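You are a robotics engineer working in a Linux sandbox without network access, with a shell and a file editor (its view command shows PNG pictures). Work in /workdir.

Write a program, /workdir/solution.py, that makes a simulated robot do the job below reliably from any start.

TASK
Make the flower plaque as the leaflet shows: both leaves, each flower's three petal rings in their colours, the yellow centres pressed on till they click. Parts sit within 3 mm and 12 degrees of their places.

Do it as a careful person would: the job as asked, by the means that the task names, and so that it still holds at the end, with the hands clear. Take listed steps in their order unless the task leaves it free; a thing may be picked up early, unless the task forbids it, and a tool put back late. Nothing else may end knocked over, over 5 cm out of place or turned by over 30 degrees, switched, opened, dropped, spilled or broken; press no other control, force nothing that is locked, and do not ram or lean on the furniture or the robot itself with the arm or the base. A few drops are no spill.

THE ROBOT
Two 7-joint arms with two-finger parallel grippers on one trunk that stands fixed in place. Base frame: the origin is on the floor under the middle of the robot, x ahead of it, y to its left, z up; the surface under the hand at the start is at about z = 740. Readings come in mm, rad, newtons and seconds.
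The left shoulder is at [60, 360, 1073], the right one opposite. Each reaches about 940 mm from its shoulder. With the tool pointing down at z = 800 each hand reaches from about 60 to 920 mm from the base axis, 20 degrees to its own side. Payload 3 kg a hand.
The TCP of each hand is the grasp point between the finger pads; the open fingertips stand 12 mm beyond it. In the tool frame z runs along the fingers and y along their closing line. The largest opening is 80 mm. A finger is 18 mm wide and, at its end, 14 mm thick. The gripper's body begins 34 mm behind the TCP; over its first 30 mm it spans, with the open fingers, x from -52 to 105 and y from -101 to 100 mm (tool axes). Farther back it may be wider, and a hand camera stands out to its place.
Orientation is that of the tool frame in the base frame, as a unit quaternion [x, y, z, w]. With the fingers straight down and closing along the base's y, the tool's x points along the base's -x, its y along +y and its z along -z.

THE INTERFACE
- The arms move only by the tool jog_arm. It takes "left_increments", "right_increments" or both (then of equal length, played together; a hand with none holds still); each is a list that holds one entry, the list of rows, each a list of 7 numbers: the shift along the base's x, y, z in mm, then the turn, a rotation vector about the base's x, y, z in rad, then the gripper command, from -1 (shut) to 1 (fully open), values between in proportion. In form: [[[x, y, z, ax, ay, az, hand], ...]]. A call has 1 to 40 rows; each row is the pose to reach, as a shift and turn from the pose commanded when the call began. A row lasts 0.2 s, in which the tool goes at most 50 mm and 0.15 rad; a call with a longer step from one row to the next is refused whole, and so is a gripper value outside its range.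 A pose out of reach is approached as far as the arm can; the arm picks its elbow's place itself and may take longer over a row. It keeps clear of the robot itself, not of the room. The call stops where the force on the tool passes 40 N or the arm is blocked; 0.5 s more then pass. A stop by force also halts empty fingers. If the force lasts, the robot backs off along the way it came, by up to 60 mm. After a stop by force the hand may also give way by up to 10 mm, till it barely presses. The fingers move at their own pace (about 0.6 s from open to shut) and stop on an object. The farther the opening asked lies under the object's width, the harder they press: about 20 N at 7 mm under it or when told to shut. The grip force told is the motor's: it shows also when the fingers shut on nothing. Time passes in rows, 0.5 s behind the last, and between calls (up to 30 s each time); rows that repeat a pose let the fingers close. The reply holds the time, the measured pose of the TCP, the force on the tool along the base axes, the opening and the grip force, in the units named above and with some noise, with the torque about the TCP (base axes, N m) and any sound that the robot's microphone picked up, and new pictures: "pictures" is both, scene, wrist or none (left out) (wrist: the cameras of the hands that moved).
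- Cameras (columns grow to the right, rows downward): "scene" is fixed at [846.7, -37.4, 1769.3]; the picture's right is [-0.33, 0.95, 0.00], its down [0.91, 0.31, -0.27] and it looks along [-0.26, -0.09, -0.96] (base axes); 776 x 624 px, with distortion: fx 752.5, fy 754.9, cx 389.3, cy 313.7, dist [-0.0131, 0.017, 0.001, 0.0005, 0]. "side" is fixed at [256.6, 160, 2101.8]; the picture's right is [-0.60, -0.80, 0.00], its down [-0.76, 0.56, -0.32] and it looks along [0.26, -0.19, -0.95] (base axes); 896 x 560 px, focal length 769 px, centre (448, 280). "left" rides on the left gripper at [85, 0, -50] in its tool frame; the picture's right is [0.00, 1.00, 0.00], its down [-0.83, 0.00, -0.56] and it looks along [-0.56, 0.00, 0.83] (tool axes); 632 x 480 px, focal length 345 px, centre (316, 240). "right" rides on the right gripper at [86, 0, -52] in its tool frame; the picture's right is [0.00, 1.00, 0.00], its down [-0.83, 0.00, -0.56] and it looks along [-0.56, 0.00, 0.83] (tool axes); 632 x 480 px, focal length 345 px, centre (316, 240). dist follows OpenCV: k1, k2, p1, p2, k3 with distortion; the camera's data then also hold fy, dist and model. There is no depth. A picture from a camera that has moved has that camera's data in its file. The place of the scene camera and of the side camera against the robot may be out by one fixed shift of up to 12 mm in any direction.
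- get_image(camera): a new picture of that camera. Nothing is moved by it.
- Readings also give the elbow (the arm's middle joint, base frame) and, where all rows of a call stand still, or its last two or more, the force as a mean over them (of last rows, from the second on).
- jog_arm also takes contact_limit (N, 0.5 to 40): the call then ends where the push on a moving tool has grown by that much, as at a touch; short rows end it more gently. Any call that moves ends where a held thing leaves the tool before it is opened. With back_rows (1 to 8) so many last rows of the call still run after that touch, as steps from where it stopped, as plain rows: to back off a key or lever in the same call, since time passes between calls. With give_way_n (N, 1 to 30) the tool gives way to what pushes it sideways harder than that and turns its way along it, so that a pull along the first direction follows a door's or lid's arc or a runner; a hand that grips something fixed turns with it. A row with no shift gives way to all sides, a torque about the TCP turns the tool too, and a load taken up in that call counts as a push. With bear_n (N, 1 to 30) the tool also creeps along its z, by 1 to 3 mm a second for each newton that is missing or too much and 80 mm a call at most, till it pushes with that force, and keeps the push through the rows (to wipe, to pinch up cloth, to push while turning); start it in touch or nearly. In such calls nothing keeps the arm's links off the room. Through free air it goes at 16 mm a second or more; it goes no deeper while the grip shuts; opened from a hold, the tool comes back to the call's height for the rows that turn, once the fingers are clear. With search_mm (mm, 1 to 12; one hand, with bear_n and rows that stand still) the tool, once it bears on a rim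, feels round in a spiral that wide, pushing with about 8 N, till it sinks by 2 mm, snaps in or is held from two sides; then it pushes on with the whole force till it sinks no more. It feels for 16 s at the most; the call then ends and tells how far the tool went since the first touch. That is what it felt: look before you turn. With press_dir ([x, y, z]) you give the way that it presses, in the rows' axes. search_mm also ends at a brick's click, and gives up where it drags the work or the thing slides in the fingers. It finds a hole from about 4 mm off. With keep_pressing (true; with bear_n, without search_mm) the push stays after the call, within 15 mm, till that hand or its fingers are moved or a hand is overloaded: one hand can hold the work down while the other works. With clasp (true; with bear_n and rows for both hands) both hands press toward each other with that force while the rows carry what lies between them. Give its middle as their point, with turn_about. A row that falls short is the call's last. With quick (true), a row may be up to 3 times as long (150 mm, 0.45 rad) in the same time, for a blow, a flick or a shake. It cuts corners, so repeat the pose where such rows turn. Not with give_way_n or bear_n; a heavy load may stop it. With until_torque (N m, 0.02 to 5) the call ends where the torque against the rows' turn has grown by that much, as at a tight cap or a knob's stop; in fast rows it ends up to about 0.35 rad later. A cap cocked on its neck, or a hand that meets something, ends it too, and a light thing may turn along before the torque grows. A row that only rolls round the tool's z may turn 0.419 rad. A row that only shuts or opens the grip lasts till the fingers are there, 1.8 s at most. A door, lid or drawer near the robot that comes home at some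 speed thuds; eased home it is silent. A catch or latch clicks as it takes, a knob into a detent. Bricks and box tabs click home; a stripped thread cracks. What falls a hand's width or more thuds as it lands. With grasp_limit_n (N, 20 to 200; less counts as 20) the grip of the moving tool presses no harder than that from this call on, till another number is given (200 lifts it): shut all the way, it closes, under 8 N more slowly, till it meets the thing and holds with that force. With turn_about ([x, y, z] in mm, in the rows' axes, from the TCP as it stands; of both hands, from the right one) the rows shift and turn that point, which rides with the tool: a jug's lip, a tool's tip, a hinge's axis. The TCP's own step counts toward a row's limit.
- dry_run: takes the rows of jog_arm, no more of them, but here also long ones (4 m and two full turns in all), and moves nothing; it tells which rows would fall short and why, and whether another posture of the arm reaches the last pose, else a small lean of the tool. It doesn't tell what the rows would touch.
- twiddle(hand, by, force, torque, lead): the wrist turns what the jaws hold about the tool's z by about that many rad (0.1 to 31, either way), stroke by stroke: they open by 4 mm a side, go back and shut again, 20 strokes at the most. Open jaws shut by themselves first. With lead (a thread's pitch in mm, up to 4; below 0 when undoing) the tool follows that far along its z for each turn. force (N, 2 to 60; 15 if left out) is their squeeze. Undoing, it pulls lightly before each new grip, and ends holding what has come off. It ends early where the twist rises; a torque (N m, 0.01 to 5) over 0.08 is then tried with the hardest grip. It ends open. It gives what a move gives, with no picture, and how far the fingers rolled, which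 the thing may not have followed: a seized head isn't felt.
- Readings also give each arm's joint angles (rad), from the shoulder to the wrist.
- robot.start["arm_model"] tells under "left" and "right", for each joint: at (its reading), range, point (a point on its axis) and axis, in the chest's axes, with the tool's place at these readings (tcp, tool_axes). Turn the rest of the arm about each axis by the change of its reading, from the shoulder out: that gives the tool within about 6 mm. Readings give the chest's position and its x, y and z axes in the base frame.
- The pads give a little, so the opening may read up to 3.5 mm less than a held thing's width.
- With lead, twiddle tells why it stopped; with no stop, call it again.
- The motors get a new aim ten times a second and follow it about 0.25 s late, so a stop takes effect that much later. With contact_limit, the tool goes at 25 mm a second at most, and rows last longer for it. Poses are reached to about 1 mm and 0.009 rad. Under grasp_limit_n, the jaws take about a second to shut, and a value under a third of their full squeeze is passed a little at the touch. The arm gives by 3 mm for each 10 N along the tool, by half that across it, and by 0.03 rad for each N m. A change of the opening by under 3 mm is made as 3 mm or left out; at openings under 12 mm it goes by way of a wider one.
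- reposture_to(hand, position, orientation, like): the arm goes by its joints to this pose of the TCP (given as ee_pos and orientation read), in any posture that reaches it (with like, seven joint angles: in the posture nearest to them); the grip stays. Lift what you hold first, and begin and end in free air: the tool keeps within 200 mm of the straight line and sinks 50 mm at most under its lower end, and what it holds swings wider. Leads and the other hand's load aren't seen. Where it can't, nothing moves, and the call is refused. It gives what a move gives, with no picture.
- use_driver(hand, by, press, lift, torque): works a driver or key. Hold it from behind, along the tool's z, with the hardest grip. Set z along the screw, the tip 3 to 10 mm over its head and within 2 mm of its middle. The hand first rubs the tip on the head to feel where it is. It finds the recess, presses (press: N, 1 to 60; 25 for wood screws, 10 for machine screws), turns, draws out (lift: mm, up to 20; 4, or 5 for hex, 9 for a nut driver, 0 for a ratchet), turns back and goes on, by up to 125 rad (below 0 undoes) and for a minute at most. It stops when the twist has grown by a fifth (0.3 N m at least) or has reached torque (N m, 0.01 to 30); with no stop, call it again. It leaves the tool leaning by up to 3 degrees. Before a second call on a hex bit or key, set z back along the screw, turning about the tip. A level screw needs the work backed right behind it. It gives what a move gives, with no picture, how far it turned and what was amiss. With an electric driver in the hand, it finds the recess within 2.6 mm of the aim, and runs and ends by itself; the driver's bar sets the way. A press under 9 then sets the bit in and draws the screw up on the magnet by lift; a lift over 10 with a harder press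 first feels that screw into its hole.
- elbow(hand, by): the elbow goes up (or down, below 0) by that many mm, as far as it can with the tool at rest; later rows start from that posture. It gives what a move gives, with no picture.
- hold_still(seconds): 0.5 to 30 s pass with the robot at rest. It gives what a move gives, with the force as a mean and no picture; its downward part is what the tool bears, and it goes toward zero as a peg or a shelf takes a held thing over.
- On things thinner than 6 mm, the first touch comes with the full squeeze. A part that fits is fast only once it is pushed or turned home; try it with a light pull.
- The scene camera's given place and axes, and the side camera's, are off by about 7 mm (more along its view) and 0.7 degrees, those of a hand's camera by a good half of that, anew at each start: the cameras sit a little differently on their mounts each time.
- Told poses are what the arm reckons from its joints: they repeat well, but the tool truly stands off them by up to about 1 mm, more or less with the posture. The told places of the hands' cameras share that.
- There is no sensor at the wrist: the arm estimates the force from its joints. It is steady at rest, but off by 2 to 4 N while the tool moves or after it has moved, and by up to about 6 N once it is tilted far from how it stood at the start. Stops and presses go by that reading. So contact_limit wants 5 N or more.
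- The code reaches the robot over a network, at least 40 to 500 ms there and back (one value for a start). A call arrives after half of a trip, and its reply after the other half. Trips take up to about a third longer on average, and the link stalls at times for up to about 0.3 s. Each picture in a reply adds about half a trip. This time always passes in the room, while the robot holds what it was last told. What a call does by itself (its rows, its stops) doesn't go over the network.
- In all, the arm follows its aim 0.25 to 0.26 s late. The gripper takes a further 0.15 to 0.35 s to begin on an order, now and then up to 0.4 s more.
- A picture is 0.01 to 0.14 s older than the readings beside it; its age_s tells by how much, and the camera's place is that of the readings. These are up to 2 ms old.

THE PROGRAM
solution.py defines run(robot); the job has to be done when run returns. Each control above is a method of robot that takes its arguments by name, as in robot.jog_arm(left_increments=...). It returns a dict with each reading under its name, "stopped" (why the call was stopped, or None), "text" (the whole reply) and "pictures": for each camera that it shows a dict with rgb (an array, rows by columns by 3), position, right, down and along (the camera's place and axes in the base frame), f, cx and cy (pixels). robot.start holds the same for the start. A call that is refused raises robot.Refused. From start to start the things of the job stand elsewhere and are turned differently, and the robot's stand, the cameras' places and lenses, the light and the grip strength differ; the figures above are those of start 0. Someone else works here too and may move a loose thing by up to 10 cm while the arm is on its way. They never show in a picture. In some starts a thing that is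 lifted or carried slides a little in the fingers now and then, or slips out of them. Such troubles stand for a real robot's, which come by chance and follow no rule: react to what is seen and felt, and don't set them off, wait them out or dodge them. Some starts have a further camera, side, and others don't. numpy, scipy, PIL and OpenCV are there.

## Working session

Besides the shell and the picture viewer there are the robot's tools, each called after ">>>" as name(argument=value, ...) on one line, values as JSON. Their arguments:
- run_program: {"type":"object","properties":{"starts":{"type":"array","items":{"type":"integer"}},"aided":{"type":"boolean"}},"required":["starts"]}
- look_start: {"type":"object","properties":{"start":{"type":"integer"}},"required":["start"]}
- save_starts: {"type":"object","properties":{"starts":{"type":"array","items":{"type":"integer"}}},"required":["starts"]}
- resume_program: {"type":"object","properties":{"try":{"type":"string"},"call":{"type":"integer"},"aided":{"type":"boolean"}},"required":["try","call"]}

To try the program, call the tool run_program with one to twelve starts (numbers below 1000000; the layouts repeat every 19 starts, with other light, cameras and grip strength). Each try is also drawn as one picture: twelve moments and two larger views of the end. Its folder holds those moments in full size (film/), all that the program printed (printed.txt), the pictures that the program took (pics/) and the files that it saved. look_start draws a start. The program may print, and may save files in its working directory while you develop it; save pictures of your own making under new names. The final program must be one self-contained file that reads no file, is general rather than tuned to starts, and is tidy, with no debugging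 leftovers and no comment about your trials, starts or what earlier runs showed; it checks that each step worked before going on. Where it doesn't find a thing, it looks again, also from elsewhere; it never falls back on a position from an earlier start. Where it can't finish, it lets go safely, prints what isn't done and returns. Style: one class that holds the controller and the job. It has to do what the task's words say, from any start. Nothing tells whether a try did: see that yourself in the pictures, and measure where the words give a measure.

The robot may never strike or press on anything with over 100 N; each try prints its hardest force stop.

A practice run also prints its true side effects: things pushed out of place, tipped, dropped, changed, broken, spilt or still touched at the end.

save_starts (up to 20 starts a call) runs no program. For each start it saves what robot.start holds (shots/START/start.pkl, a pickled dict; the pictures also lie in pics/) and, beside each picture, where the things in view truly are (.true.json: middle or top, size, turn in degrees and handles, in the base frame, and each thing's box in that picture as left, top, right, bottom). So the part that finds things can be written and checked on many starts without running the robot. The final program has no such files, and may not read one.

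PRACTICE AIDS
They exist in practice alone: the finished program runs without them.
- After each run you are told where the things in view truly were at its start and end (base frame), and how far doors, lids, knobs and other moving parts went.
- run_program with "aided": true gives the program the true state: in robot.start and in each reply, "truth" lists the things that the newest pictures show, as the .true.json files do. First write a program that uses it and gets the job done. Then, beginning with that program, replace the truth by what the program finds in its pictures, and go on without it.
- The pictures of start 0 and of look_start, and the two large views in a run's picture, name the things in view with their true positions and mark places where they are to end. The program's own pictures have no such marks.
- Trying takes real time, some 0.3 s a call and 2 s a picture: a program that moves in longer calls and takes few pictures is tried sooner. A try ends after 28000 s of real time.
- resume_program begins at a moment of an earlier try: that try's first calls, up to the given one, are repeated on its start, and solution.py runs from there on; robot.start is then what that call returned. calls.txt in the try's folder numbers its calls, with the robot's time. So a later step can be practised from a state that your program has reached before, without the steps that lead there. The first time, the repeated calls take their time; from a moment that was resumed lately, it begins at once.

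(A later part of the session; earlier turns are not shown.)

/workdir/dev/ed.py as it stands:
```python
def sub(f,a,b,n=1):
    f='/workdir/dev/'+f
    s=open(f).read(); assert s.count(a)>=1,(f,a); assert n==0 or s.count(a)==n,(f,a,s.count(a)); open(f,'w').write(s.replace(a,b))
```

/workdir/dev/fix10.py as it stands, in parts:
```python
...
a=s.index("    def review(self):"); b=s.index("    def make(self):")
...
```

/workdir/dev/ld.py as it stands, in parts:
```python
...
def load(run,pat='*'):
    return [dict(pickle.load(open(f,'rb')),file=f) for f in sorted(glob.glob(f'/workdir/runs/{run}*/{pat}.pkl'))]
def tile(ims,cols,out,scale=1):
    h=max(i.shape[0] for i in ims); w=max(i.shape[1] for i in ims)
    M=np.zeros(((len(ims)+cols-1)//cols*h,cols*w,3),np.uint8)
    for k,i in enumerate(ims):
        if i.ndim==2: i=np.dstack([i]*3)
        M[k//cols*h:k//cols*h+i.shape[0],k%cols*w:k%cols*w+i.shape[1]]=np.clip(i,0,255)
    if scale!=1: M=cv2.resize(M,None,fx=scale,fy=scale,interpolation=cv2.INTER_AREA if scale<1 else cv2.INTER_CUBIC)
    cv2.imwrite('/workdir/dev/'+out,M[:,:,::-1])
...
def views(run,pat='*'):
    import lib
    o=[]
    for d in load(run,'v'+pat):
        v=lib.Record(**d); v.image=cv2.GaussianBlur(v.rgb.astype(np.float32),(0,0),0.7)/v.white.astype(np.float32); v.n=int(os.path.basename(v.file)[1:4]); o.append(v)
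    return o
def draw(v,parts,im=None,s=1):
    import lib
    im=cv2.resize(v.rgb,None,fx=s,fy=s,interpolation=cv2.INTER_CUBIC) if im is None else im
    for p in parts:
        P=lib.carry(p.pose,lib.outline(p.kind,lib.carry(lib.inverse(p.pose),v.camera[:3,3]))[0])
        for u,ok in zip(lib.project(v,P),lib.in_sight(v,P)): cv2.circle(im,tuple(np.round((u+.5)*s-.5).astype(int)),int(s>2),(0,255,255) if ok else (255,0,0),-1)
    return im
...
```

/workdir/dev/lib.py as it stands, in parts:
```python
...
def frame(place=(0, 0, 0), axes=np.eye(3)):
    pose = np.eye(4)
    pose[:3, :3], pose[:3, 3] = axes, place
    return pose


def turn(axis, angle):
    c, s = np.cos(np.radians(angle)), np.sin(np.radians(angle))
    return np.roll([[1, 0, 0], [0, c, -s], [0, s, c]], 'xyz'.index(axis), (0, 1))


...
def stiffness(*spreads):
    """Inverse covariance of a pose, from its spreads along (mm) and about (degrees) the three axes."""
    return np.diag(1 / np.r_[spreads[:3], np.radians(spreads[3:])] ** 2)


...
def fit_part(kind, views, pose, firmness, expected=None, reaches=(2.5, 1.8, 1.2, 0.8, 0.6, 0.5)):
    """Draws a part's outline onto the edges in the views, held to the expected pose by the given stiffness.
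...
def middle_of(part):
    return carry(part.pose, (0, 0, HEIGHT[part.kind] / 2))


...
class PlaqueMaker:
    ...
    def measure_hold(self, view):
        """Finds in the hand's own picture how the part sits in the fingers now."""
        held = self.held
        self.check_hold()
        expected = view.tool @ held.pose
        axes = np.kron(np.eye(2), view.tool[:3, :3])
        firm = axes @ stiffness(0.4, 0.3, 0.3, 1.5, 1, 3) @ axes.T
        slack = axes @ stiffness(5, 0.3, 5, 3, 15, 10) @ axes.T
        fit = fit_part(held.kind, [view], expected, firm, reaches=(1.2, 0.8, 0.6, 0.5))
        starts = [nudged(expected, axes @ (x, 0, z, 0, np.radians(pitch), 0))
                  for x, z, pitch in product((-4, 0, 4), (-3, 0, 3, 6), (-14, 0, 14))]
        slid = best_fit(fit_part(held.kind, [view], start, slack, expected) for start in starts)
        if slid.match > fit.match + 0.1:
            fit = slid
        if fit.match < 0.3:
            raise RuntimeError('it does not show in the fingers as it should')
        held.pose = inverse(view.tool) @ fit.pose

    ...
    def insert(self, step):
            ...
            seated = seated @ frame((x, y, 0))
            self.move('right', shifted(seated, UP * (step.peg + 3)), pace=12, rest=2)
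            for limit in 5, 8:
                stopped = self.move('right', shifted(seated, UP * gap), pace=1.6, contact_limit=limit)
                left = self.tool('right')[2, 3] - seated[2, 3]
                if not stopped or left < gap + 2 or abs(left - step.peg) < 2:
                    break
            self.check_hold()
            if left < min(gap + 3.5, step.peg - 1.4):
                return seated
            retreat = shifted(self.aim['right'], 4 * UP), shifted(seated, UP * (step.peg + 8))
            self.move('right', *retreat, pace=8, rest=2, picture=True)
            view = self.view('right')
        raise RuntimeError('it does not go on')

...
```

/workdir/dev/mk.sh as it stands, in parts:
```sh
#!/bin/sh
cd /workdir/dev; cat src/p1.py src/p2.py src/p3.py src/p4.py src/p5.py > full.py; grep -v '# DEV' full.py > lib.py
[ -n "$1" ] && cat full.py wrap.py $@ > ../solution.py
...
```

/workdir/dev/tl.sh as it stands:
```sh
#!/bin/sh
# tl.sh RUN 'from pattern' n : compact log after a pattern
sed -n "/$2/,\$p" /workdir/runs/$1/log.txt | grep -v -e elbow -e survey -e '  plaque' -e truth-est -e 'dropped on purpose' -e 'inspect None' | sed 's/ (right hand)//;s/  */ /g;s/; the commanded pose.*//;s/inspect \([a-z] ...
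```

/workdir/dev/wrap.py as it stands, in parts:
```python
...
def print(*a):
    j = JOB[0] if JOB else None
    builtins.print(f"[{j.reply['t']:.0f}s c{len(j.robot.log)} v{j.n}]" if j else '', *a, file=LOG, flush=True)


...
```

```bash
cd /workdir/dev; ./tl.sh 022_start146 '== the large cream' 14 150; ./tl.sh 022_start143 '== leaf 1' 16 170; python3 - <<'EOF'
import pickle,glob,numpy as np
L=pickle.load(open('/workdir/runs/022_start146/calls.pkl','rb'))
for k in range(78,88):
    n,kw,r=L[k]; print(k,n,kw,round(r['t'],1),r['right_ee_pos'],r['right_opening'],r['right_gripper_force'],r['left_opening'],r['stopped'])
EOF
```

```text
c78 v35] == the large cream ring
c80 v36] large [748.69 161.91 753.53] yaw 7.0 tilt 0.0 m 0.95 nv 1
c80 v36] grasp left cost 3.1 False room 6.4 jaws 68 lean 0 rel 0 wrist 8 spare 83
c86 v37] the large cream ring: it is not between the fingers
c92 v40] large [697.75 106.13 753.52] yaw 17.3 tilt 0.0 m 0.97 nv 1
c92 v40] grasp right cost 1.9 True room 6.4 jaws 68 lean 0 rel 0 wrist -4 spare 10
c98 v41] picked 51.0 29.6
c99 v42] hold [ 0.04 0. -0.16 0.88 -0.37 -0.02] m 0.91 [ 0.44 -0. -0.43 0.91 -0.31 -0. ] m 0.92 51.0
c101 v42] left 1.2 gap 0.8 aim 0 0
c104 v43] the large cream ring off its place [ 0.29 -0.01 -0.31] 0.0 tilt 0.5 m 0.90 
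c104 v43] == the large purple ring
c105 v44] large [802.09 80.04 753.53] yaw 49.4 tilt 0.0 m 0.98 nv 1
c105 v44] grasp left cost 4.0 False room 3.2 jaws 68 lean 8 rel 8 wrist 55 spare 32
c113 v45] picked 50.8 36.9
c26 v20] == leaf 1
c28 v22] leaf [ 768.21 -184.88 756.62] yaw -93.8 tilt 0.0 m 0.86 nv 1
c28 v22] grasp right cost 1.6 True room 6.8 jaws 44 lean 0 rel 0 wrist -153 spare 9
c33 v23] picked 27.2 14.7
c35 v24] hold [-0.74 0.08 -0.76 0.03 -0.9 0.22] m 0.81 [ 0.39 0.11 -1.9 -0.16 0.01 0.27] m 0.92 27.2
c35 v24] leaf 1: it sits askew in the fingers
c35 v24] set down at [ 767.96 -185.34 756.33] tilt 0 lean 0
c42 v25] leaf [ 768.04 -185.18 756.63] yaw 90.1 tilt 0.0 m 0.92 nv 1
c42 v25] grasp right cost 0.0 True room 7.0 jaws 44 lean 0 rel 0 wrist 32 spare 71
c47 v26] picked 27.2 14.9
c48 v27] hold [-0.49 0.06 -0.55 0.03 -0.68 0.21] m 0.88 [ 0.45 0.07 -1.4 0.06 0.03 0.21] m 0.94 27.2
c50 v27] left 2.8 gap 2.3 aim 0 0
c53 v28] leaf 1 off its place [-0.54 0.74 0.09] 0.2 tilt 0.5 m 0.90 
c53 v28] == leaf 2
c54 v29] leaf [768.01 -74.81 756.63] yaw -86.9 tilt 0.0 m 0.91 nv 1
c54 v29] grasp right cost 0.1 True room 7.0 jaws 44 lean 0 rel 0 wrist 26 spare 35
78 jog_arm {'pictures': 'none'} 224.3 [709.9, 139.6, 828.2] 79.9 0.0 80.0 None
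79 jog_arm {'pictures': 'wrist'} 225.7 [712.5, 147.7, 827.8] 79.9 0.1 80.0 None
80 jog_arm {'pictures': 'none'} 231.8 [473.7, -379.5, 1010.2] 79.9 0.0 80.0 None
81 jog_arm {'pictures': 'none'} 233.6 [419.9, -500.3, 1040.0] 79.9 0.0 80.0 None
82 jog_arm {'pictures': 'wrist'} 237.6 [420.0, -499.4, 1040.0] 79.9 0.1 68.0 None
83 jog_arm {'pictures': 'none'} 238.6 [419.7, -499.5, 1040.1] 79.9 0.2 68.0 None
84 jog_arm {'pictures': 'none', 'contact_limit': 6} 241.2 [419.9, -499.5, 1040.0] 79.9 0.1 68.0 None
85 jog_arm {'pictures': 'none'} 243.0 [419.9, -499.5, 1040.1] 79.9 0.1 43.0 None
86 jog_arm {'pictures': 'none'} 244.8 [419.9, -499.5, 1040.1] 79.9 0.1 52.0 None
87 jog_arm {'pictures': 'none'} 246.0 [419.9, -499.5, 1040.0] 79.9 0.1 52.0 None
```

```bash
cd /workdir/dev; cat > t13.py <<'EOF'
from ld import *
from lib import *
V={v.n:v for v in views('022_start146','03[567]*')}
for n,v in V.items(): print(n,v.who,[ (t['centre']) for t in v.truth if t['name'].startswith('large cream')])
P=frame((748.69,161.91,753.53-5.5),turn('z',7))
f=fit_part('large',[V[36]],P,stiffness(2,2,.05,.1,.1,3),reaches=(1.8,1.2,.8,.5)); print(f.match,middle_of(f))
tile([V[35].rgb,draw(V[36],[f]),V[37].rgb],3,'a.png',0.7)
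EOF
python3 t13.py
```

```text
35 close_view [[749.0, 161.0, 754.0]]
36 pick [[749.0, 161.0, 754.0]]
37 close_view [[697.0, 106.0, 754.0]]
0.9533694496629436 [748.75  160.541 753.523]
```

View /workdir/dev/a.png

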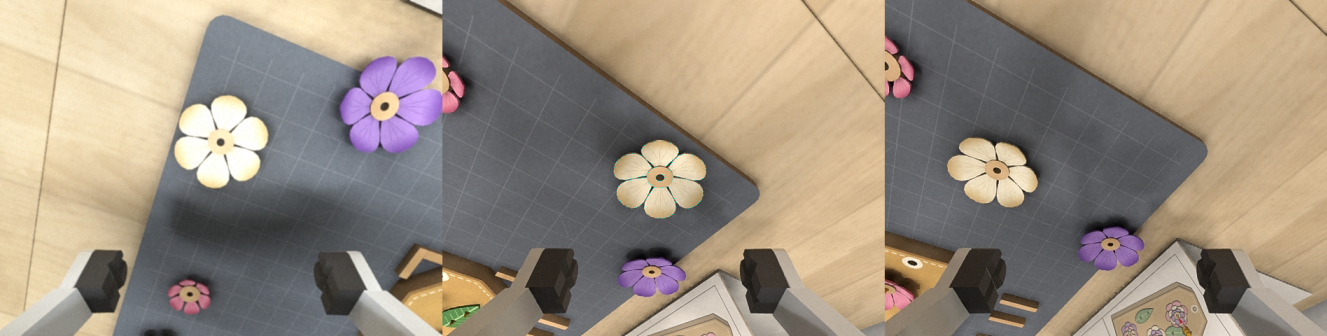

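```bash
cd /workdir/dev; python3 - <<'EOF'
import glob,re
for f in sorted(glob.glob('/workdir/runs/01[789]_*/log.txt')+glob.glob('/workdir/runs/022_*/log.txt')):
    L=open(f).read().split('== the large pink')[0].split('\n'); out=[]
    for k,l in enumerate(L):
        if ' hold ' in l:
            m=re.findall(r'\[([^\]]*)\] m ([0-9.]+)',l.split('hold')[1]); a=[[float(x) for x in v.split()] for v,_ in m]
            use=1 if float(m[1][1])>float(m[0][1])+0.1 else 0
            te=[x for x in L[k+1:k+3] if 'truth-est' in x]; te=re.findall(r'\[([^\]]*)\]',te[0].split('axes)')[1])[0].split() if te else ['?']*3
            g=[x for x in L[k+1:k+6] if ' left ' in x and 'gap' in x]; g=g[0].split('left')[1].split('aim')[0] if g else 'X'
            out.append(f'z {a[0][2]:.1f}/{a[1][2]:.1f} m {m[0][1]}/{m[1][1]}{"*" if use else ""} e {float(te[2]) if te[2]!="?" else 9:.1f}{g}')
    print(f.split('/')[3][:12],' | '.join(out[:3]))
EOF
```

```text
017_start100 z -0.1/-0.5 m 0.76/0.84 e -0.4 1.6 gap 2.0  | z -0.2/-0.5 m 0.91/0.93 e -0.7 2.3 gap 2.3 
017_start101 z -0.2/-1.1 m 0.78/0.84 e 0.0 1.5 gap 1.4  | z -0.3/-0.8 m 0.93/0.95 e -0.9 2.0 gap 1.9 
017_start102 z -0.1/-0.2 m 0.81/0.83 e 0.3 1.7 gap 1.5  | z -0.3/-0.8 m 0.90/0.94 e -0.8 2.0 gap 1.7 
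017_start103 z -0.2/-1.1 m 0.74/0.87* e 0.1 2.7 gap 2.8  | z -0.3/-0.7 m 0.92/0.94 e -0.3 1.8 gap 1.7 
017_start104 z -0.5/-1.2 m 0.79/0.88 e -0.2 2.1 gap 2.1  | z -0.1/-0.2 m 0.95/0.96 e 0.2 2.3 gap 2.0 
017_start105 z -0.2/-0.8 m 0.78/0.87 e -0.3 1.7 gap 1.6  | z -0.3/-0.8 m 0.91/0.95 e 0.5 2.0 gap 1.7 
017_start106 z -0.1/-0.1 m 0.86/0.88 e -0.2 1.8 gap 1.8  | z 0.5/-0.5 m 0.72/0.93* e -0.4 2.1 gap 2.2 
017_start107 z -0.3/-1.4 m 0.71/0.83* e 0.4X | z -0.3/-1.6 m 0.74/0.84 e 0.7X | z -0.2/-0.6 m 0.77/0.84 e 0.4 1.8 gap 1.8 
017_start108 z -0.0/-0.2 m 0.82/0.83 e 0.9 2.1 gap 1.6  | z -0.1/-0.2 m 0.94/0.95 e 0.2 1.6 gap 1.8 
017_start109 z -0.1/-0.2 m 0.85/0.85 e -0.4 1.8 gap 1.7  | z -0.3/-0.6 m 0.90/0.92 e -0.1 1.3 gap 1.6 
018_start110 z -0.7/-0.7 m 0.86/0.93 e 0.3 2.3 gap 2.5  | z -0.2/-0.2 m 0.91/0.91 e -0.9 2.2 gap 1.9 
018_start111 z -0.1/-0.4 m 0.90/0.91 e -0.0 1.5 gap 1.6  | z -0.3/-0.2 m 0.89/0.90 e -0.9 2.4 gap 2.1 
018_start112 z -0.2/-0.7 m 0.92/0.93 e 0.2 1.2 gap 1.4  | z -0.2/0.0 m 0.89/0.90 e -0.1 2.2 gap 2.0 
019_start113 z 0.1/-0.3 m 0.90/0.91 e 0.1 1.2 gap 1.4  | z -0.1/0.5 m 0.89/0.91 e 0.1 2.1 gap 1.8 
019_start114 z -0.3/-0.8 m 0.91/0.93 e 0.2 2.0 gap 1.8  | z -0.4/-0.4 m 0.87/0.89 e -0.6 2.3 gap 2.1 
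019_start115 z -0.4/-0.8 m 0.90/0.92 e -0.8 1.8 gap 1.7  | z 0.1/0.6 m 0.90/0.91 e -0.5 1.8 gap 1.3 
019_start116 z -0.0/-0.3 m 0.89/0.91 e 0.2 1.0 gap 0.8  | z -0.3/-0.0 m 0.88/0.90 e 0.1 1.9 gap 1.9 
019_start117 z -0.2/-0.7 m 0.88/0.90 e -0.2 1.3 gap 1.5  | z -0.2/-0.5 m 0.92/0.92 e 0.0 2.3 gap 1.9 
019_start118 z -0.3/-0.6 m 0.92/0.94 e -0.3 2.8 gap 2.3 
022_start138 z -0.4/-0.8 m 0.90/0.92 e -0.1 2.3 gap 1.8  | z -0.2/-0.0 m 0.90/0.91 e -0.2 2.0 gap 2.0 
022_start141 z -0.1/-0.2 m 0.95/0.95 e -0.2 2.0 gap 1.8  | z -0.1/0.2 m 0.87/0.89 e 0.9 2.1 gap 2.0 
022_start143 z -0.8/-1.9 m 0.81/0.92* e 0.7X | z -0.6/-1.4 m 0.88/0.94 e -0.7 2.8 gap 2.3  | z -0.7/-2.0 m 0.84/0.91 e -1.3 2.4 gap 1.9 
022_start146 z -0.2/-0.4 m 0.89/0.91 e 0.1 1.6 gap 1.3  | z -0.3/0.1 m 0.89/0.91 e -0.3 2.2 gap 2.1 
```

```bash
cd /workdir/dev; python3 - <<'EOF'
import glob,re,collections
import numpy as np
N=collections.Counter(); aims=collections.Counter(); setb=collections.Counter()
for f in sorted(glob.glob('/workdir/runs/01[789]_*/log.txt')+glob.glob('/workdir/runs/022_*/log.txt')):
    L=open(f).read().split('\n'); step=''
    for k,l in enumerate(L):
        if '== ' in l: step=l.split('== ')[1]; kind=step.split()[1] if step.startswith('the') else step.split()[0]
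        if ' hold ' in l:
            N[kind]+=1
            m=re.findall(r'\[([^\]]*)\] m ([0-9.]+)',l.split('hold')[1]); a=[[float(x) for x in v.split()] for v,_ in m]
            d=float(m[1][1])-float(m[0][1])
            if d>0.085 and kind!='leaf':
                g=[x for x in L[k+1:k+8] if ' left ' in x and 'gap' in x]; g=g[0].split('left')[1] if g else 'X'
                print(f.split('/')[3][-3:],kind,f'{m[0][1]}/{m[1][1]}',np.round(a[0],1)[[0,2,4]],np.round(a[1],1)[[0,2,4]],g)
        if 'gap' in l and 'aim' in l: aims[kind,l.split('aim')[1]]+=1
        mm=re.search(r'\] (?:leaf \d|centre \d|the \w+ \w+ ring): (.{0,40})',l)
        if mm and '019_' not in f: setb[kind,mm.group(1)]+=1
print(N); print(aims); print(setb)
EOF
```

```text
100 medium 0.46/0.91 [ 0.6  0.4 -0.1] [0.4 1.8 0.1]  2.9 gap 3.2 aim 0 0
102 small 0.76/0.86 [-0.6 -0.7 -1.5] [ 0.3 -1.6  0. ]  4.3 gap 4.3 aim 0 0
110 small 0.80/0.89 [-0.1 -0.2 -1.1] [ 0.6 -0.9  0.4]  2.8 gap 2.6 aim 0 0
113 small 0.77/0.87 [-0.3 -0.3 -1.2] [-0.1 -0.6  0.4]  2.8 gap 2.6 aim 0 0
Counter({'centre': 72, 'medium': 68, 'large': 66, 'small': 66, 'leaf': 48})
Counter({('centre', ' 0 0'): 70, ('medium', ' 0 0'): 68, ('large', ' 0 0'): 66, ('small', ' 0 0'): 66, ('leaf', ' 0 0'): 45, ('centre', ' 1.1 0'): 2})
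Counter({('leaf', 'it sits askew in the fingers'): 3, ('medium', 'it is no longer where it was'): 3, ('centre', 'the right arm was stopped on its way: st'): 2, ('large', 'the right arm was stopped on its way: st'): 2, ('large', 'it is no longer where it was'): 2, ('centre', 'it is not between the fingers'): 1, ('small', 'it is no longer where it was'): 1, ('small', 'it is not between the fingers'): 1, ('medium', 'the right arm was stopped on its way: st'): 1, ('centre', 'it is no longer where it was'): 1, ('large', 'it is not between the fingers'): 1})
```

```bash
cd /workdir/dev; python3 - <<'EOF'
from ed import sub
sub('src/p5.py','if slid.match > fit.match + 0.1:','if slid.match > fit.match + 0.15:')
sub('src/p5.py','if left < min(gap + 3.5, step.peg - 1.4):','if left < np.clip(step.peg - 1.4, gap + 0.7, gap + 3.5):')
print([(s,s%19) for s in (31416,27182,16180,57721,66262,14142,17321,22361,69318,86603,91597,120206)])
EOF
./mk.sh; cp lib.py ../solution.py; cp lib.py final_023.py; diff final_020.py final_023.py; grep -n -i -e 'DEV' -e 'open(' -e 'truth' -e 'pickle' ../solution.py
```

```text
[(31416, 9), (27182, 12), (16180, 11), (57721, 18), (66262, 9), (14142, 6), (17321, 12), (22361, 17), (69318, 6), (86603, 1), (91597, 17), (120206, 12)]
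1241c1241
<         if slid.match > fit.match + 0.1:
---
>         if slid.match > fit.match + 0.15:
1340c1340
<             if left < min(gap + 3.5, step.peg - 1.4):
---
>             if left < np.clip(step.peg - 1.4, gap + 0.7, gap + 3.5):
```

>>> run_program(starts=[31416,27182,16180,57721,66262,14142,17321,22361,69318,86603,91597,120206], aided=false)

```text
start 31416: the program ran to its end; ended at 741 s after 279 calls; force stops 0; side effects: none; picture: runs/023_start31416/film.png
truly, at the start (base frame, mm): die-cut leaf middle [768.0, -125.0, 757.0], turned -87.0 degrees; die-cut leaf middle [768.0, -235.0, 757.0], turned -94.0 degrees; large pink petal ring middle [556.0, -375.0, 754.0], turned 116.0 degrees; large cream petal ring middle [806.0, 81.0, 754.0], turned 104.0 degrees; large purple petal ring middle [785.0, -26.0, 754.0], turned 63.0 degrees; medium cream petal ring middle [579.0, 119.0, 753.0], turned 119.0 degrees; medium purple petal ring middle [526.0, -207.0, 749.0], turned 175.0 degrees; medium pink petal ring middle [730.0, -434.0, 753.0], turned 80.0 degrees; small purple petal ring middle [820.0, -179.0, 749.0], turned -177.0 degrees; small pink petal ring middle [544.0, 49.0, 752.0], turned -148.0 degrees; small cream petal ring middle [550.0, -458.0, 752.0], turned -149.0 degrees; flower centre middle [548.0, -270.0, 755.0], turned -133.0 degrees; flower centre middle [524.0, -84.0, 747.0], turned -154.0 degrees; flower centre middle [747.0, -484.0, 755.0], turned 25.0 degrees; tag-shaped plaque middle [663.0, -180.0, 765.0], turned -90.0 degrees; flower project board middle [675.0, -180.0, 748.0], turned -90.0 degrees
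truly, at the end (base frame, mm): die-cut leaf middle [634.0, -192.0, 761.0], turned 97.0 degrees; die-cut leaf middle [697.0, -123.0, 761.0], turned 75.0 degrees; large pink petal ring middle [653.0, -110.0, 766.0], turned 149.0 degrees; large cream petal ring middle [683.0, -183.0, 766.0], turned 99.0 degrees; large purple petal ring middle [649.0, -256.0, 766.0], turned 50.0 degrees; medium cream petal ring middle [653.0, -110.0, 770.0], turned 119.0 degrees; medium purple petal ring middle [683.0, -183.0, 770.0], turned -171.0 degrees; medium pink petal ring middle [650.0, -257.0, 770.0], turned 140.0 degrees; small purple petal ring middle [653.0, -110.0, 774.0], turned 148.0 degrees; small pink petal ring middle [683.0, -183.0, 774.0], turned -141.0 degrees; small cream petal ring middle [650.0, -257.0, 774.0], turned -128.0 degrees; flower centre middle [652.0, -111.0, 783.0], turned -114.0 degrees; flower centre middle [683.0, -183.0, 783.0], turned -165.0 degrees; flower centre middle [650.0, -257.0, 783.0], turned 48.0 degrees
leaf 2: the right arm was stopped on its way: stopped in row 22 (right hand): the held thing left the tool; the commanded pose is now the measured one
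leaf 2: it is not between the fingers
the large cream ring: it is not between the fingers
The plaque is made.

start 27182: the program ran to its end; ended at 663 s after 239 calls; force stops 0; side effects: none; picture: runs/023_start27182/film.png
truly, at the start (base frame, mm): die-cut leaf middle [818.0, -175.0, 757.0], turned -87.0 degrees; die-cut leaf middle [818.0, -285.0, 757.0], turned -94.0 degrees; large pink petal ring middle [634.0, -542.0, 754.0], turned -139.0 degrees; large cream petal ring middle [658.0, 50.0, 754.0], turned -100.0 degrees; large purple petal ring middle [826.0, -96.0, 754.0], turned 21.0 degrees; medium cream petal ring middle [738.0, 4.0, 753.0], turned 108.0 degrees; medium purple petal ring middle [575.0, -184.0, 747.0], turned 99.0 degrees; medium pink petal ring middle [749.0, -556.0, 750.0], turned -158.0 degrees; small purple petal ring middle [810.0, -361.0, 752.0], turned 132.0 degrees; small pink petal ring middle [821.0, 21.0, 752.0], turned -64.0 degrees; small cream petal ring middle [698.0, -438.0, 752.0], turned -89.0 degrees; flower centre middle [629.0, -127.0, 755.0], turned -131.0 degrees; flower centre middle [571.0, -448.0, 747.0], turned 76.0 degrees; flower centre middle [785.0, -478.0, 755.0], turned -171.0 degrees; tag-shaped plaque middle [713.0, -230.0, 765.0], turned -90.0 degrees; flower project board middle [725.0, -230.0, 748.0], turned -90.0 degrees
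truly, at the end (base frame, mm): die-cut leaf middle [682.0, -245.0, 761.0], turned 99.0 degrees; die-cut leaf middle [745.0, -176.0, 761.0], turned 74.0 degrees; large pink petal ring middle [700.0, -163.0, 766.0], turned -90.0 degrees; large cream petal ring middle [732.0, -236.0, 766.0], turned -139.0 degrees; large purple petal ring middle [700.0, -309.0, 766.0], turned -8.0 degrees; medium cream petal ring middle [701.0, -163.0, 770.0], turned 60.0 degrees; medium purple petal ring middle [732.0, -236.0, 770.0], turned 131.0 degrees; medium pink petal ring middle [699.0, -310.0, 770.0], turned -158.0 degrees; small purple petal ring middle [700.0, -163.0, 774.0], turned 150.0 degrees; small pink petal ring middle [732.0, -236.0, 774.0], turned -79.0 degrees; small cream petal ring middle [699.0, -310.0, 774.0], turned -68.0 degrees; flower centre middle [732.0, -235.0, 783.0], turned -140.0 degrees; flower centre middle [700.0, -163.0, 783.0], turned 116.0 degrees; flower centre middle [700.0, -309.0, 783.0], turned -150.0 degrees
The plaque is made.

start 16180: the program ran to its end; ended at 664 s after 233 calls; force stops 0; side effects: none; picture: runs/023_start16180/film.png
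truly, at the start (base frame, mm): die-cut leaf middle [768.0, -125.0, 757.0], turned -87.0 degrees; die-cut leaf middle [768.0, -235.0, 757.0], turned -94.0 degrees; large pink petal ring middle [541.0, -287.0, 754.0], turned -76.0 degrees; large cream petal ring middle [709.0, 136.0, 754.0], turned -172.0 degrees; large purple petal ring middle [775.0, 16.0, 754.0], turned -29.0 degrees; medium cream petal ring middle [569.0, 131.0, 753.0], turned -42.0 degrees; medium purple petal ring middle [823.0, -464.0, 749.0], turned -170.0 degrees; medium pink petal ring middle [546.0, -368.0, 753.0], turned -133.0 degrees; small purple petal ring middle [760.0, -365.0, 752.0], turned -72.0 degrees; small pink petal ring middle [558.0, -142.0, 752.0], turned 172.0 degrees; small cream petal ring middle [631.0, -372.0, 752.0], turned 95.0 degrees; flower centre middle [584.0, 72.0, 755.0], turned 141.0 degrees; flower centre middle [523.0, -198.0, 747.0], turned -136.0 degrees; flower centre middle [744.0, -431.0, 755.0], turned 79.0 degrees; tag-shaped plaque middle [663.0, -180.0, 765.0], turned -90.0 degrees; flower project board middle [675.0, -180.0, 748.0], turned -90.0 degrees
truly, at the end (base frame, mm): die-cut leaf middle [631.0, -195.0, 761.0], turned 99.0 degrees; die-cut leaf middle [694.0, -125.0, 761.0], turned 75.0 degrees; large pink petal ring middle [650.0, -113.0, 766.0], turned -30.0 degrees; large cream petal ring middle [682.0, -185.0, 766.0], turned 161.0 degrees; large purple petal ring middle [650.0, -260.0, 766.0], turned -68.0 degrees; medium cream petal ring middle [649.0, -114.0, 770.0], turned -60.0 degrees; medium purple petal ring middle [681.0, -186.0, 770.0], turned -109.0 degrees; medium pink petal ring middle [649.0, -259.0, 770.0],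 turned -98.0 degrees; small purple petal ring middle [649.0, -113.0, 774.0], turned -30.0 degrees; small pink petal ring middle [681.0, -185.0, 774.0], turned 161.0 degrees; small cream petal ring middle [650.0, -259.0, 774.0], turned 112.0 degrees; flower centre middle [681.0, -185.0, 783.0], turned 113.0 degrees; flower centre middle [649.0, -113.0, 783.0], turned -136.0 degrees; flower centre middle [649.0, -259.0, 783.0], turned 81.0 degrees
The plaque is made.

start 57721: the program ran to its end; ended at 568 s after 233 calls; force stops 0; side effects: none; picture: runs/023_start57721/film.png
truly, at the start (base frame, mm): die-cut leaf middle [818.0, -125.0, 757.0], turned -87.0 degrees; die-cut leaf middle [818.0, -235.0, 757.0], turned -94.0 degrees; large pink petal ring middle [582.0, -273.0, 753.0], turned 172.0 degrees; large cream petal ring middle [626.0, 112.0, 754.0], turned -162.0 degrees; large purple petal ring middle [839.0, -16.0, 754.0], turned 120.0 degrees; medium cream petal ring middle [713.0, 12.0, 753.0], turned 128.0 degrees; medium purple petal ring middle [660.0, -493.0, 753.0], turned -116.0 degrees; medium pink petal ring middle [775.0, -510.0, 747.0], turned 121.0 degrees; small purple petal ring middle [785.0, -362.0, 752.0], turned -153.0 degrees; small pink petal ring middle [579.0, -75.0, 748.0], turned 90.0 degrees; small cream petal ring middle [654.0, -431.0, 752.0], turned 177.0 degrees; flower centre middle [631.0, -326.0, 755.0], turned 153.0 degrees; flower centre middle [606.0, 15.0, 755.0], turned -174.0 degrees; flower centre middle [572.0, -390.0, 747.0], turned -22.0 degrees; tag-shaped plaque middle [713.0, -180.0, 765.0], turned -90.0 degrees; flower project board middle [725.0, -180.0, 748.0], turned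 -90.0 degrees
truly, at the end (base frame, mm): die-cut leaf middle [682.0, -194.0, 761.0], turned 99.0 degrees; die-cut leaf middle [745.0, -124.0, 761.0], turned 75.0 degrees; large pink petal ring middle [700.0, -113.0, 766.0], turned -150.0 degrees; large cream petal ring middle [732.0, -185.0, 766.0], turned 161.0 degrees; large purple petal ring middle [700.0, -258.0, 766.0], turned 112.0 degrees; medium cream petal ring middle [701.0, -113.0, 770.0], turned 120.0 degrees; medium purple petal ring middle [732.0, -185.0, 770.0], turned -109.0 degrees; medium pink petal ring middle [701.0, -259.0, 770.0], turned 142.0 degrees; small purple petal ring middle [700.0, -112.0, 774.0], turned -151.0 degrees; small pink petal ring middle [732.0, -185.0, 774.0], turned 101.0 degrees; small cream petal ring middle [700.0, -259.0, 774.0], turned -128.0 degrees; flower centre middle [732.0, -184.0, 783.0], turned 165.0 degrees; flower centre middle [700.0, -258.0, 783.0], turned 149.0 degrees; flower centre middle [700.0, -112.0, 783.0], turned -2.0 degrees
The plaque is made.

start 66262: the program ran to its end; ended at 757 s after 264 calls; force stops 0; side effects: none; picture: runs/023_start66262/film.png
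truly, at the start (base frame, mm): die-cut leaf middle [768.0, -125.0, 757.0], turned -87.0 degrees; die-cut leaf middle [768.0, -235.0, 757.0], turned -94.0 degrees; large pink petal ring middle [556.0, -375.0, 754.0], turned 116.0 degrees; large cream petal ring middle [806.0, 81.0, 754.0], turned 104.0 degrees; large purple petal ring middle [785.0, -26.0, 754.0], turned 63.0 degrees; medium cream petal ring middle [579.0, 119.0, 753.0], turned 119.0 degrees; medium purple petal ring middle [526.0, -207.0, 749.0], turned 175.0 degrees; medium pink petal ring middle [730.0, -434.0, 753.0], turned 80.0 degrees; small purple petal ring middle [820.0, -179.0, 749.0], turned -177.0 degrees; small pink petal ring middle [544.0, 49.0, 752.0], turned -148.0 degrees; small cream petal ring middle [550.0, -458.0, 752.0], turned -149.0 degrees; flower centre middle [548.0, -270.0, 755.0], turned -133.0 degrees; flower centre middle [524.0, -84.0, 747.0], turned -154.0 degrees; flower centre middle [747.0, -484.0, 755.0], turned 25.0 degrees; tag-shaped plaque middle [663.0, -180.0, 765.0], turned -90.0 degrees; flower project board middle [675.0, -180.0, 748.0], turned -90.0 degrees
truly, at the end (base frame, mm): die-cut leaf middle [631.0, -194.0, 761.0], turned 98.0 degrees; die-cut leaf middle [694.0, -125.0, 761.0], turned 75.0 degrees; large pink petal ring middle [649.0, -113.0, 766.0], turned 150.0 degrees; large cream petal ring middle [681.0, -185.0, 766.0], turned 100.0 degrees; large purple petal ring middle [650.0, -259.0, 766.0], turned 52.0 degrees; medium cream petal ring middle [650.0, -113.0, 770.0], turned 60.0 degrees; medium purple petal ring middle [681.0, -186.0, 770.0], turned -170.0 degrees; medium pink petal ring middle [649.0, -259.0, 770.0], turned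 82.0 degrees; small purple petal ring middle [650.0, -114.0, 774.0], turned -150.0 degrees; small pink petal ring middle [682.0, -185.0, 774.0], turned 161.0 degrees; small cream petal ring middle [650.0, -259.0, 774.0], turned -128.0 degrees; flower centre middle [650.0, -113.0, 783.0], turned -113.0 degrees; flower centre middle [682.0, -185.0, 783.0], turned 176.0 degrees; flower centre middle [650.0, -259.0, 783.0], turned 47.0 degrees
the medium pink ring: the right arm was stopped on its way: stopped in row 7 (right hand): the held thing left the tool; the commanded pose is now the measured one
The plaque is made.

start 14142: the program ran to its end; ended at 698 s after 266 calls; force stops 0; side effects: none; picture: runs/023_start14142/film.png
truly, at the start (base frame, mm): die-cut leaf middle [768.0, -75.0, 757.0], turned -87.0 degrees; die-cut leaf middle [768.0, -185.0, 757.0], turned -94.0 degrees; large pink petal ring middle [529.0, -296.0, 751.0], turned -49.0 degrees; large cream petal ring middle [542.0, 150.0, 754.0], turned 177.0 degrees; large purple petal ring middle [729.0, 61.0, 754.0], turned 62.0 degrees; medium cream petal ring middle [601.0, 71.0, 753.0], turned 167.0 degrees; medium purple petal ring middle [660.0, -353.0, 753.0], turned 51.0 degrees; medium pink petal ring middle [736.0, -405.0, 753.0], turned -108.0 degrees; small purple petal ring middle [734.0, -339.0, 752.0], turned -143.0 degrees; small pink petal ring middle [554.0, 6.0, 752.0], turned 41.0 degrees; small cream petal ring middle [679.0, -429.0, 752.0], turned -97.0 degrees; flower centre middle [755.0, 124.0, 755.0], turned -47.0 degrees; flower centre middle [639.0, -459.0, 747.0], turned 4.0 degrees; flower centre middle [530.0, -480.0, 747.0], turned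 -90.0 degrees; tag-shaped plaque middle [663.0, -130.0, 765.0], turned -90.0 degrees; flower project board middle [675.0, -130.0, 748.0], turned -90.0 degrees
truly, at the end (base frame, mm): die-cut leaf middle [631.0, -145.0, 761.0], turned 99.0 degrees; die-cut leaf middle [694.0, -75.0, 761.0], turned 75.0 degrees; large pink petal ring middle [649.0, -64.0, 766.0], turned -30.0 degrees; large cream petal ring middle [682.0, -136.0, 766.0], turned 161.0 degrees; large purple petal ring middle [650.0, -209.0, 766.0], turned 52.0 degrees; medium cream petal ring middle [650.0, -64.0, 770.0], turned 120.0 degrees; medium purple petal ring middle [681.0, -135.0, 770.0], turned 71.0 degrees; medium pink petal ring middle [650.0, -209.0, 770.0], turned -98.0 degrees; small purple petal ring middle [650.0, -64.0, 774.0], turned -150.0 degrees; small pink petal ring middle [682.0, -136.0, 774.0], turned 41.0 degrees; small cream petal ring middle [649.0, -210.0, 774.0], turned -68.0 degrees; flower centre middle [650.0, -210.0, 783.0], turned -76.0 degrees; flower centre middle [682.0, -136.0, 783.0], turned 35.0 degrees; flower centre middle [650.0, -64.0, 783.0], turned 33.0 degrees
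The plaque is made.

start 17321: the program ran to its end; ended at 766 s after 296 calls; force stops 0; side effects: none; picture: runs/023_start17321/film.png
truly, at the start (base frame, mm): die-cut leaf middle [818.0, -175.0, 757.0], turned -87.0 degrees; die-cut leaf middle [818.0, -285.0, 757.0], turned -94.0 degrees; large pink petal ring middle [634.0, -542.0, 754.0], turned -140.0 degrees; large cream petal ring middle [658.0, 50.0, 754.0], turned -100.0 degrees; large purple petal ring middle [826.0, -96.0, 754.0], turned 21.0 degrees; medium cream petal ring middle [738.0, 4.0, 753.0], turned 108.0 degrees; medium purple petal ring middle [575.0, -185.0, 747.0], turned 99.0 degrees; medium pink petal ring middle [749.0, -557.0, 750.0], turned -158.0 degrees; small purple petal ring middle [810.0, -361.0, 752.0], turned 132.0 degrees; small pink petal ring middle [821.0, 21.0, 752.0], turned -64.0 degrees; small cream petal ring middle [698.0, -438.0, 752.0], turned -89.0 degrees; flower centre middle [629.0, -127.0, 755.0], turned -131.0 degrees; flower centre middle [571.0, -448.0, 747.0], turned 76.0 degrees; flower centre middle [785.0, -478.0, 755.0], turned -171.0 degrees
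truly, at the end (base frame, mm): die-cut leaf middle [683.0, -245.0, 761.0], turned 97.0 degrees; die-cut leaf middle [746.0, -176.0, 761.0], turned 74.0 degrees; large pink petal ring middle [702.0, -164.0, 766.0], turned -90.0 degrees; large cream petal ring middle [733.0, -236.0, 766.0], turned -79.0 degrees; large purple petal ring middle [700.0, -309.0, 766.0], turned -9.0 degrees; medium cream petal ring middle [703.0, -163.0, 770.0], turned -67.0 degrees; medium purple petal ring middle [733.0, -236.0, 770.0], turned 131.0 degrees; medium pink petal ring middle [700.0, -310.0, 770.0], turned -159.0 degrees; small purple petal ring middle [702.0, -163.0, 774.0], turned 149.0 degrees; small pink petal ring middle [733.0, -236.0, 774.0], turned -80.0 degrees; small cream petal ring middle [700.0, -309.0, 774.0], turned -68.0 degrees; flower centre middle [733.0, -236.0, 783.0], turned -141.0 degrees; flower centre middle [702.0, -163.0, 783.0], turned 116.0 degrees; flower centre middle [700.0, -309.0, 783.0], turned -150.0 degrees
the large pink ring: it is not between the fingers
the medium cream ring: the right arm was stopped on its way: stopped in row 11 (right hand): the held thing left the tool; the commanded pose is now the measured one
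The plaque is made.

start 22361: the program ran to its end; ended at 721 s after 248 calls; force stops 0; side effects: none; picture: runs/023_start22361/film.png
truly, at the start (base frame, mm): die-cut leaf middle [718.0, -75.0, 757.0], turned -87.0 degrees; die-cut leaf middle [718.0, -185.0, 757.0], turned -94.0 degrees; large pink petal ring middle [525.0, -431.0, 754.0], turned -3.0 degrees; large cream petal ring middle [582.0, 200.0, 748.0], turned 160.0 degrees; large purple petal ring middle [731.0, 77.0, 754.0], turned -39.0 degrees; medium cream petal ring middle [616.0, 44.0, 753.0], turned -101.0 degrees; medium purple petal ring middle [620.0, -315.0, 753.0], turned -64.0 degrees; medium pink petal ring middle [719.0, -433.0, 753.0], turned 109.0 degrees; small purple petal ring middle [751.0, -262.0, 752.0], turned -4.0 degrees; small pink petal ring middle [674.0, 198.0, 748.0], turned -25.0 degrees; small cream petal ring middle [771.0, -371.0, 749.0], turned -71.0 degrees; flower centre middle [548.0, -371.0, 755.0], turned 37.0 degrees; flower centre middle [478.0, -125.0, 747.0], turned -162.0 degrees; flower centre middle [510.0, -10.0, 755.0], turned -85.0 degrees; tag-shaped plaque middle [613.0, -130.0, 765.0], turned -90.0 degrees; flower project board middle [625.0, -130.0, 748.0], turned -90.0 degrees
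truly, at the end (base frame, mm): die-cut leaf middle [581.0, -145.0, 761.0], turned 98.0 degrees; die-cut leaf middle [644.0, -76.0, 761.0], turned 75.0 degrees; large pink petal ring middle [599.0, -63.0, 766.0], turned 30.0 degrees; large cream petal ring middle [632.0, -135.0, 766.0], turned 161.0 degrees; large purple petal ring middle [600.0, -209.0, 766.0], turned -68.0 degrees; medium cream petal ring middle [599.0, -63.0, 770.0], turned -120.0 degrees; medium purple petal ring middle [631.0, -135.0, 770.0], turned -49.0 degrees; medium pink petal ring middle [600.0, -209.0, 770.0], turned 142.0 degrees; small purple petal ring middle [599.0, -63.0, 774.0], turned 30.0 degrees; small pink petal ring middle [632.0, -135.0, 774.0], turned -79.0 degrees; small cream petal ring middle [599.0, -210.0, 774.0], turned -8.0 degrees; flower centre middle [631.0, -135.0, 783.0], turned 48.0 degrees; flower centre middle [599.0, -63.0, 783.0], turned -162.0 degrees; flower centre middle [600.0, -209.0, 783.0], turned -104.0 degrees
The plaque is made.

start 69318: the program ran to its end; ended at 731 s after 245 calls; force stops 0; side effects: none; picture: runs/023_start69318/film.png
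truly, at the start (base frame, mm): die-cut leaf middle [768.0, -75.0, 757.0], turned -87.0 degrees; die-cut leaf middle [768.0, -185.0, 757.0], turned -94.0 degrees; large pink petal ring middle [529.0, -296.0, 751.0], turned -49.0 degrees; large cream petal ring middle [542.0, 150.0, 754.0], turned 177.0 degrees; large purple petal ring middle [729.0, 61.0, 754.0], turned 62.0 degrees; medium cream petal ring middle [601.0, 71.0, 753.0], turned 167.0 degrees; medium purple petal ring middle [660.0, -353.0, 753.0], turned 51.0 degrees; medium pink petal ring middle [736.0, -405.0, 753.0], turned -108.0 degrees; small purple petal ring middle [734.0, -339.0, 752.0], turned -143.0 degrees; small pink petal ring middle [554.0, 6.0, 752.0], turned 41.0 degrees; small cream petal ring middle [679.0, -429.0, 752.0], turned -97.0 degrees; flower centre middle [755.0, 124.0, 755.0], turned -47.0 degrees; flower centre middle [639.0, -459.0, 747.0], turned 4.0 degrees; flower centre middle [530.0, -480.0, 747.0], turned -90.0 degrees; tag-shaped plaque middle [663.0, -130.0, 765.0], turned -90.0 degrees; flower project board middle [675.0, -130.0, 748.0], turned -90.0 degrees
truly, at the end (base frame, mm): die-cut leaf middle [632.0, -145.0, 761.0], turned 99.0 degrees; die-cut leaf middle [694.0, -75.0, 761.0], turned 75.0 degrees; large pink petal ring middle [649.0, -64.0, 766.0], turned -30.0 degrees; large cream petal ring middle [682.0, -136.0, 766.0], turned 161.0 degrees; large purple petal ring middle [650.0, -210.0, 766.0], turned 52.0 degrees; medium cream petal ring middle [650.0, -64.0, 770.0], turned 120.0 degrees; medium purple petal ring middle [682.0, -136.0, 770.0], turned 71.0 degrees; medium pink petal ring middle [650.0, -210.0, 770.0], turned -98.0 degrees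; small purple petal ring middle [649.0, -64.0, 774.0], turned -150.0 degrees; small pink petal ring middle [682.0, -136.0, 774.0], turned 41.0 degrees; small cream petal ring middle [650.0, -210.0, 774.0], turned -69.0 degrees; flower centre middle [650.0, -210.0, 783.0], turned -75.0 degrees; flower centre middle [681.0, -135.0, 783.0], turned 35.0 degrees; flower centre middle [649.0, -64.0, 783.0], turned 13.0 degrees
The plaque is made.

start 86603: the program ran to its end; ended at 592 s after 244 calls; force stops 0; side effects: none; picture: runs/023_start86603/film.png
truly, at the start (base frame, mm): die-cut leaf middle [718.0, -125.0, 757.0], turned -87.0 degrees; die-cut leaf middle [718.0, -235.0, 757.0], turned -94.0 degrees; large pink petal ring middle [530.0, -368.0, 754.0], turned -90.0 degrees; large cream petal ring middle [632.0, 148.0, 750.0], turned 2.0 degrees; large purple petal ring middle [663.0, 37.0, 754.0], turned -9.0 degrees; medium cream petal ring middle [489.0, -44.0, 753.0], turned -20.0 degrees; medium purple petal ring middle [639.0, -349.0, 753.0], turned 172.0 degrees; medium pink petal ring middle [499.0, -297.0, 753.0], turned 140.0 degrees; small purple petal ring middle [742.0, -306.0, 752.0], turned 29.0 degrees; small pink petal ring middle [764.0, 93.0, 752.0], turned -2.0 degrees; small cream petal ring middle [538.0, -458.0, 752.0], turned -43.0 degrees; flower centre middle [520.0, 72.0, 755.0], turned 69.0 degrees; flower centre middle [577.0, 108.0, 755.0], turned -107.0 degrees; flower centre middle [507.0, -229.0, 755.0], turned -54.0 degrees; tag-shaped plaque middle [613.0, -180.0, 765.0], turned -90.0 degrees; flower project board middle [625.0, -180.0, 748.0], turned -90.0 degrees
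truly, at the end (base frame, mm): die-cut leaf middle [582.0, -195.0, 761.0], turned 98.0 degrees; die-cut leaf middle [644.0, -125.0, 761.0], turned 75.0 degrees; large pink petal ring middle [599.0, -113.0, 766.0], turned -30.0 degrees; large cream petal ring middle [631.0, -185.0, 766.0], turned -19.0 degrees; large purple petal ring middle [599.0, -259.0, 766.0], turned -8.0 degrees; medium cream petal ring middle [600.0, -113.0, 770.0], turned -1.0 degrees; medium purple petal ring middle [631.0, -184.0, 770.0], turned -169.0 degrees; medium pink petal ring middle [599.0, -258.0, 770.0], turned 142.0 degrees; small purple petal ring middle [599.0, -112.0, 774.0], turned 89.0 degrees; small pink petal ring middle [631.0, -185.0, 774.0], turned -19.0 degrees; small cream petal ring middle [600.0, -258.0, 774.0], turned -10.0 degrees; flower centre middle [632.0, -185.0, 783.0], turned 39.0 degrees; flower centre middle [599.0, -258.0, 783.0], turned -126.0 degrees; flower centre middle [600.0, -112.0, 783.0], turned -35.0 degrees
The plaque is made.

start 91597: the program ran to its end; ended at 702 s after 268 calls; force stops 0; side effects: none; picture: runs/023_start91597/film.png
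truly, at the start (base frame, mm): die-cut leaf middle [718.0, -75.0, 757.0], turned -87.0 degrees; die-cut leaf middle [718.0, -185.0, 757.0], turned -94.0 degrees; large pink petal ring middle [525.0, -431.0, 754.0], turned -3.0 degrees; large cream petal ring middle [582.0, 200.0, 748.0], turned 160.0 degrees; large purple petal ring middle [731.0, 77.0, 754.0], turned -39.0 degrees; medium cream petal ring middle [616.0, 44.0, 753.0], turned -101.0 degrees; medium purple petal ring middle [620.0, -315.0, 753.0], turned -64.0 degrees; medium pink petal ring middle [719.0, -433.0, 753.0], turned 109.0 degrees; small purple petal ring middle [751.0, -262.0, 752.0], turned -4.0 degrees; small pink petal ring middle [674.0, 198.0, 748.0], turned -25.0 degrees; small cream petal ring middle [771.0, -371.0, 749.0], turned -71.0 degrees; flower centre middle [548.0, -371.0, 755.0], turned 37.0 degrees; flower centre middle [478.0, -125.0, 747.0], turned -162.0 degrees; flower centre middle [510.0, -10.0, 755.0], turned -85.0 degrees; tag-shaped plaque middle [613.0, -130.0, 765.0], turned -90.0 degrees; flower project board middle [625.0, -130.0, 748.0], turned -90.0 degrees
truly, at the end (base frame, mm): die-cut leaf middle [581.0, -145.0, 761.0], turned 98.0 degrees; die-cut leaf middle [644.0, -75.0, 761.0], turned 75.0 degrees; large pink petal ring middle [600.0, -62.0, 766.0], turned 30.0 degrees; large cream petal ring middle [632.0, -135.0, 766.0], turned 161.0 degrees; large purple petal ring middle [601.0, -208.0, 766.0], turned -68.0 degrees; medium cream petal ring middle [601.0, -63.0, 770.0], turned -120.0 degrees; medium purple petal ring middle [632.0, -134.0, 770.0], turned -49.0 degrees; medium pink petal ring middle [601.0, -209.0, 770.0], turned 142.0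 degrees; small purple petal ring middle [600.0, -62.0, 774.0], turned 30.0 degrees; small pink petal ring middle [632.0, -134.0, 774.0], turned -79.0 degrees; small cream petal ring middle [600.0, -209.0, 774.0], turned -8.0 degrees; flower centre middle [632.0, -134.0, 783.0], turned 48.0 degrees; flower centre middle [600.0, -62.0, 783.0], turned -162.0 degrees; flower centre middle [600.0, -208.0, 783.0], turned -103.0 degrees
The plaque is made.

start 120206: the program ran to its end; ended at 646 s after 230 calls; force stops 0; side effects: none; picture: runs/023_start120206/film.png
truly, at the start (base frame, mm): die-cut leaf middle [818.0, -175.0, 757.0], turned -87.0 degrees; die-cut leaf middle [818.0, -285.0, 757.0], turned -94.0 degrees; large pink petal ring middle [634.0, -542.0, 754.0], turned -140.0 degrees; large cream petal ring middle [658.0, 50.0, 754.0], turned -100.0 degrees; large purple petal ring middle [826.0, -96.0, 754.0], turned 21.0 degrees; medium cream petal ring middle [738.0, 4.0, 753.0], turned 108.0 degrees; medium purple petal ring middle [575.0, -185.0, 747.0], turned 99.0 degrees; medium pink petal ring middle [749.0, -557.0, 750.0], turned -158.0 degrees; small purple petal ring middle [810.0, -361.0, 752.0], turned 132.0 degrees; small pink petal ring middle [821.0, 21.0, 752.0], turned -64.0 degrees; small cream petal ring middle [698.0, -438.0, 752.0], turned -89.0 degrees; flower centre middle [629.0, -127.0, 755.0], turned -131.0 degrees; flower centre middle [571.0, -448.0, 747.0], turned 76.0 degrees; flower centre middle [785.0, -478.0, 755.0], turned -171.0 degrees; tag-shaped plaque middle [713.0, -230.0, 765.0], turned -90.0 degrees; flower project board middle [725.0, -230.0, 748.0], turned -90.0 degrees
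truly, at the end (base frame, mm): die-cut leaf middle [682.0, -245.0, 761.0], turned 98.0 degrees; die-cut leaf middle [744.0, -176.0, 761.0], turned 75.0 degrees; large pink petal ring middle [701.0, -164.0, 766.0], turned -90.0 degrees; large cream petal ring middle [732.0, -236.0, 766.0], turned -139.0 degrees; large purple petal ring middle [700.0, -310.0, 766.0], turned -8.0 degrees; medium cream petal ring middle [701.0, -164.0, 770.0], turned 60.0 degrees; medium purple petal ring middle [732.0, -236.0, 770.0], turned 131.0 degrees; medium pink petal ring middle [700.0, -310.0, 770.0], turned -158.0 degrees; small purple petal ring middle [700.0, -164.0, 774.0], turned 150.0 degrees; small pink petal ring middle [732.0, -236.0, 774.0], turned -79.0 degrees; small cream petal ring middle [700.0, -310.0, 774.0], turned -68.0 degrees; flower centre middle [732.0, -236.0, 783.0], turned -140.0 degrees; flower centre middle [700.0, -164.0, 783.0], turned 116.0 degrees; flower centre middle [700.0, -310.0, 783.0], turned -150.0 degrees
The plaque is made.
```

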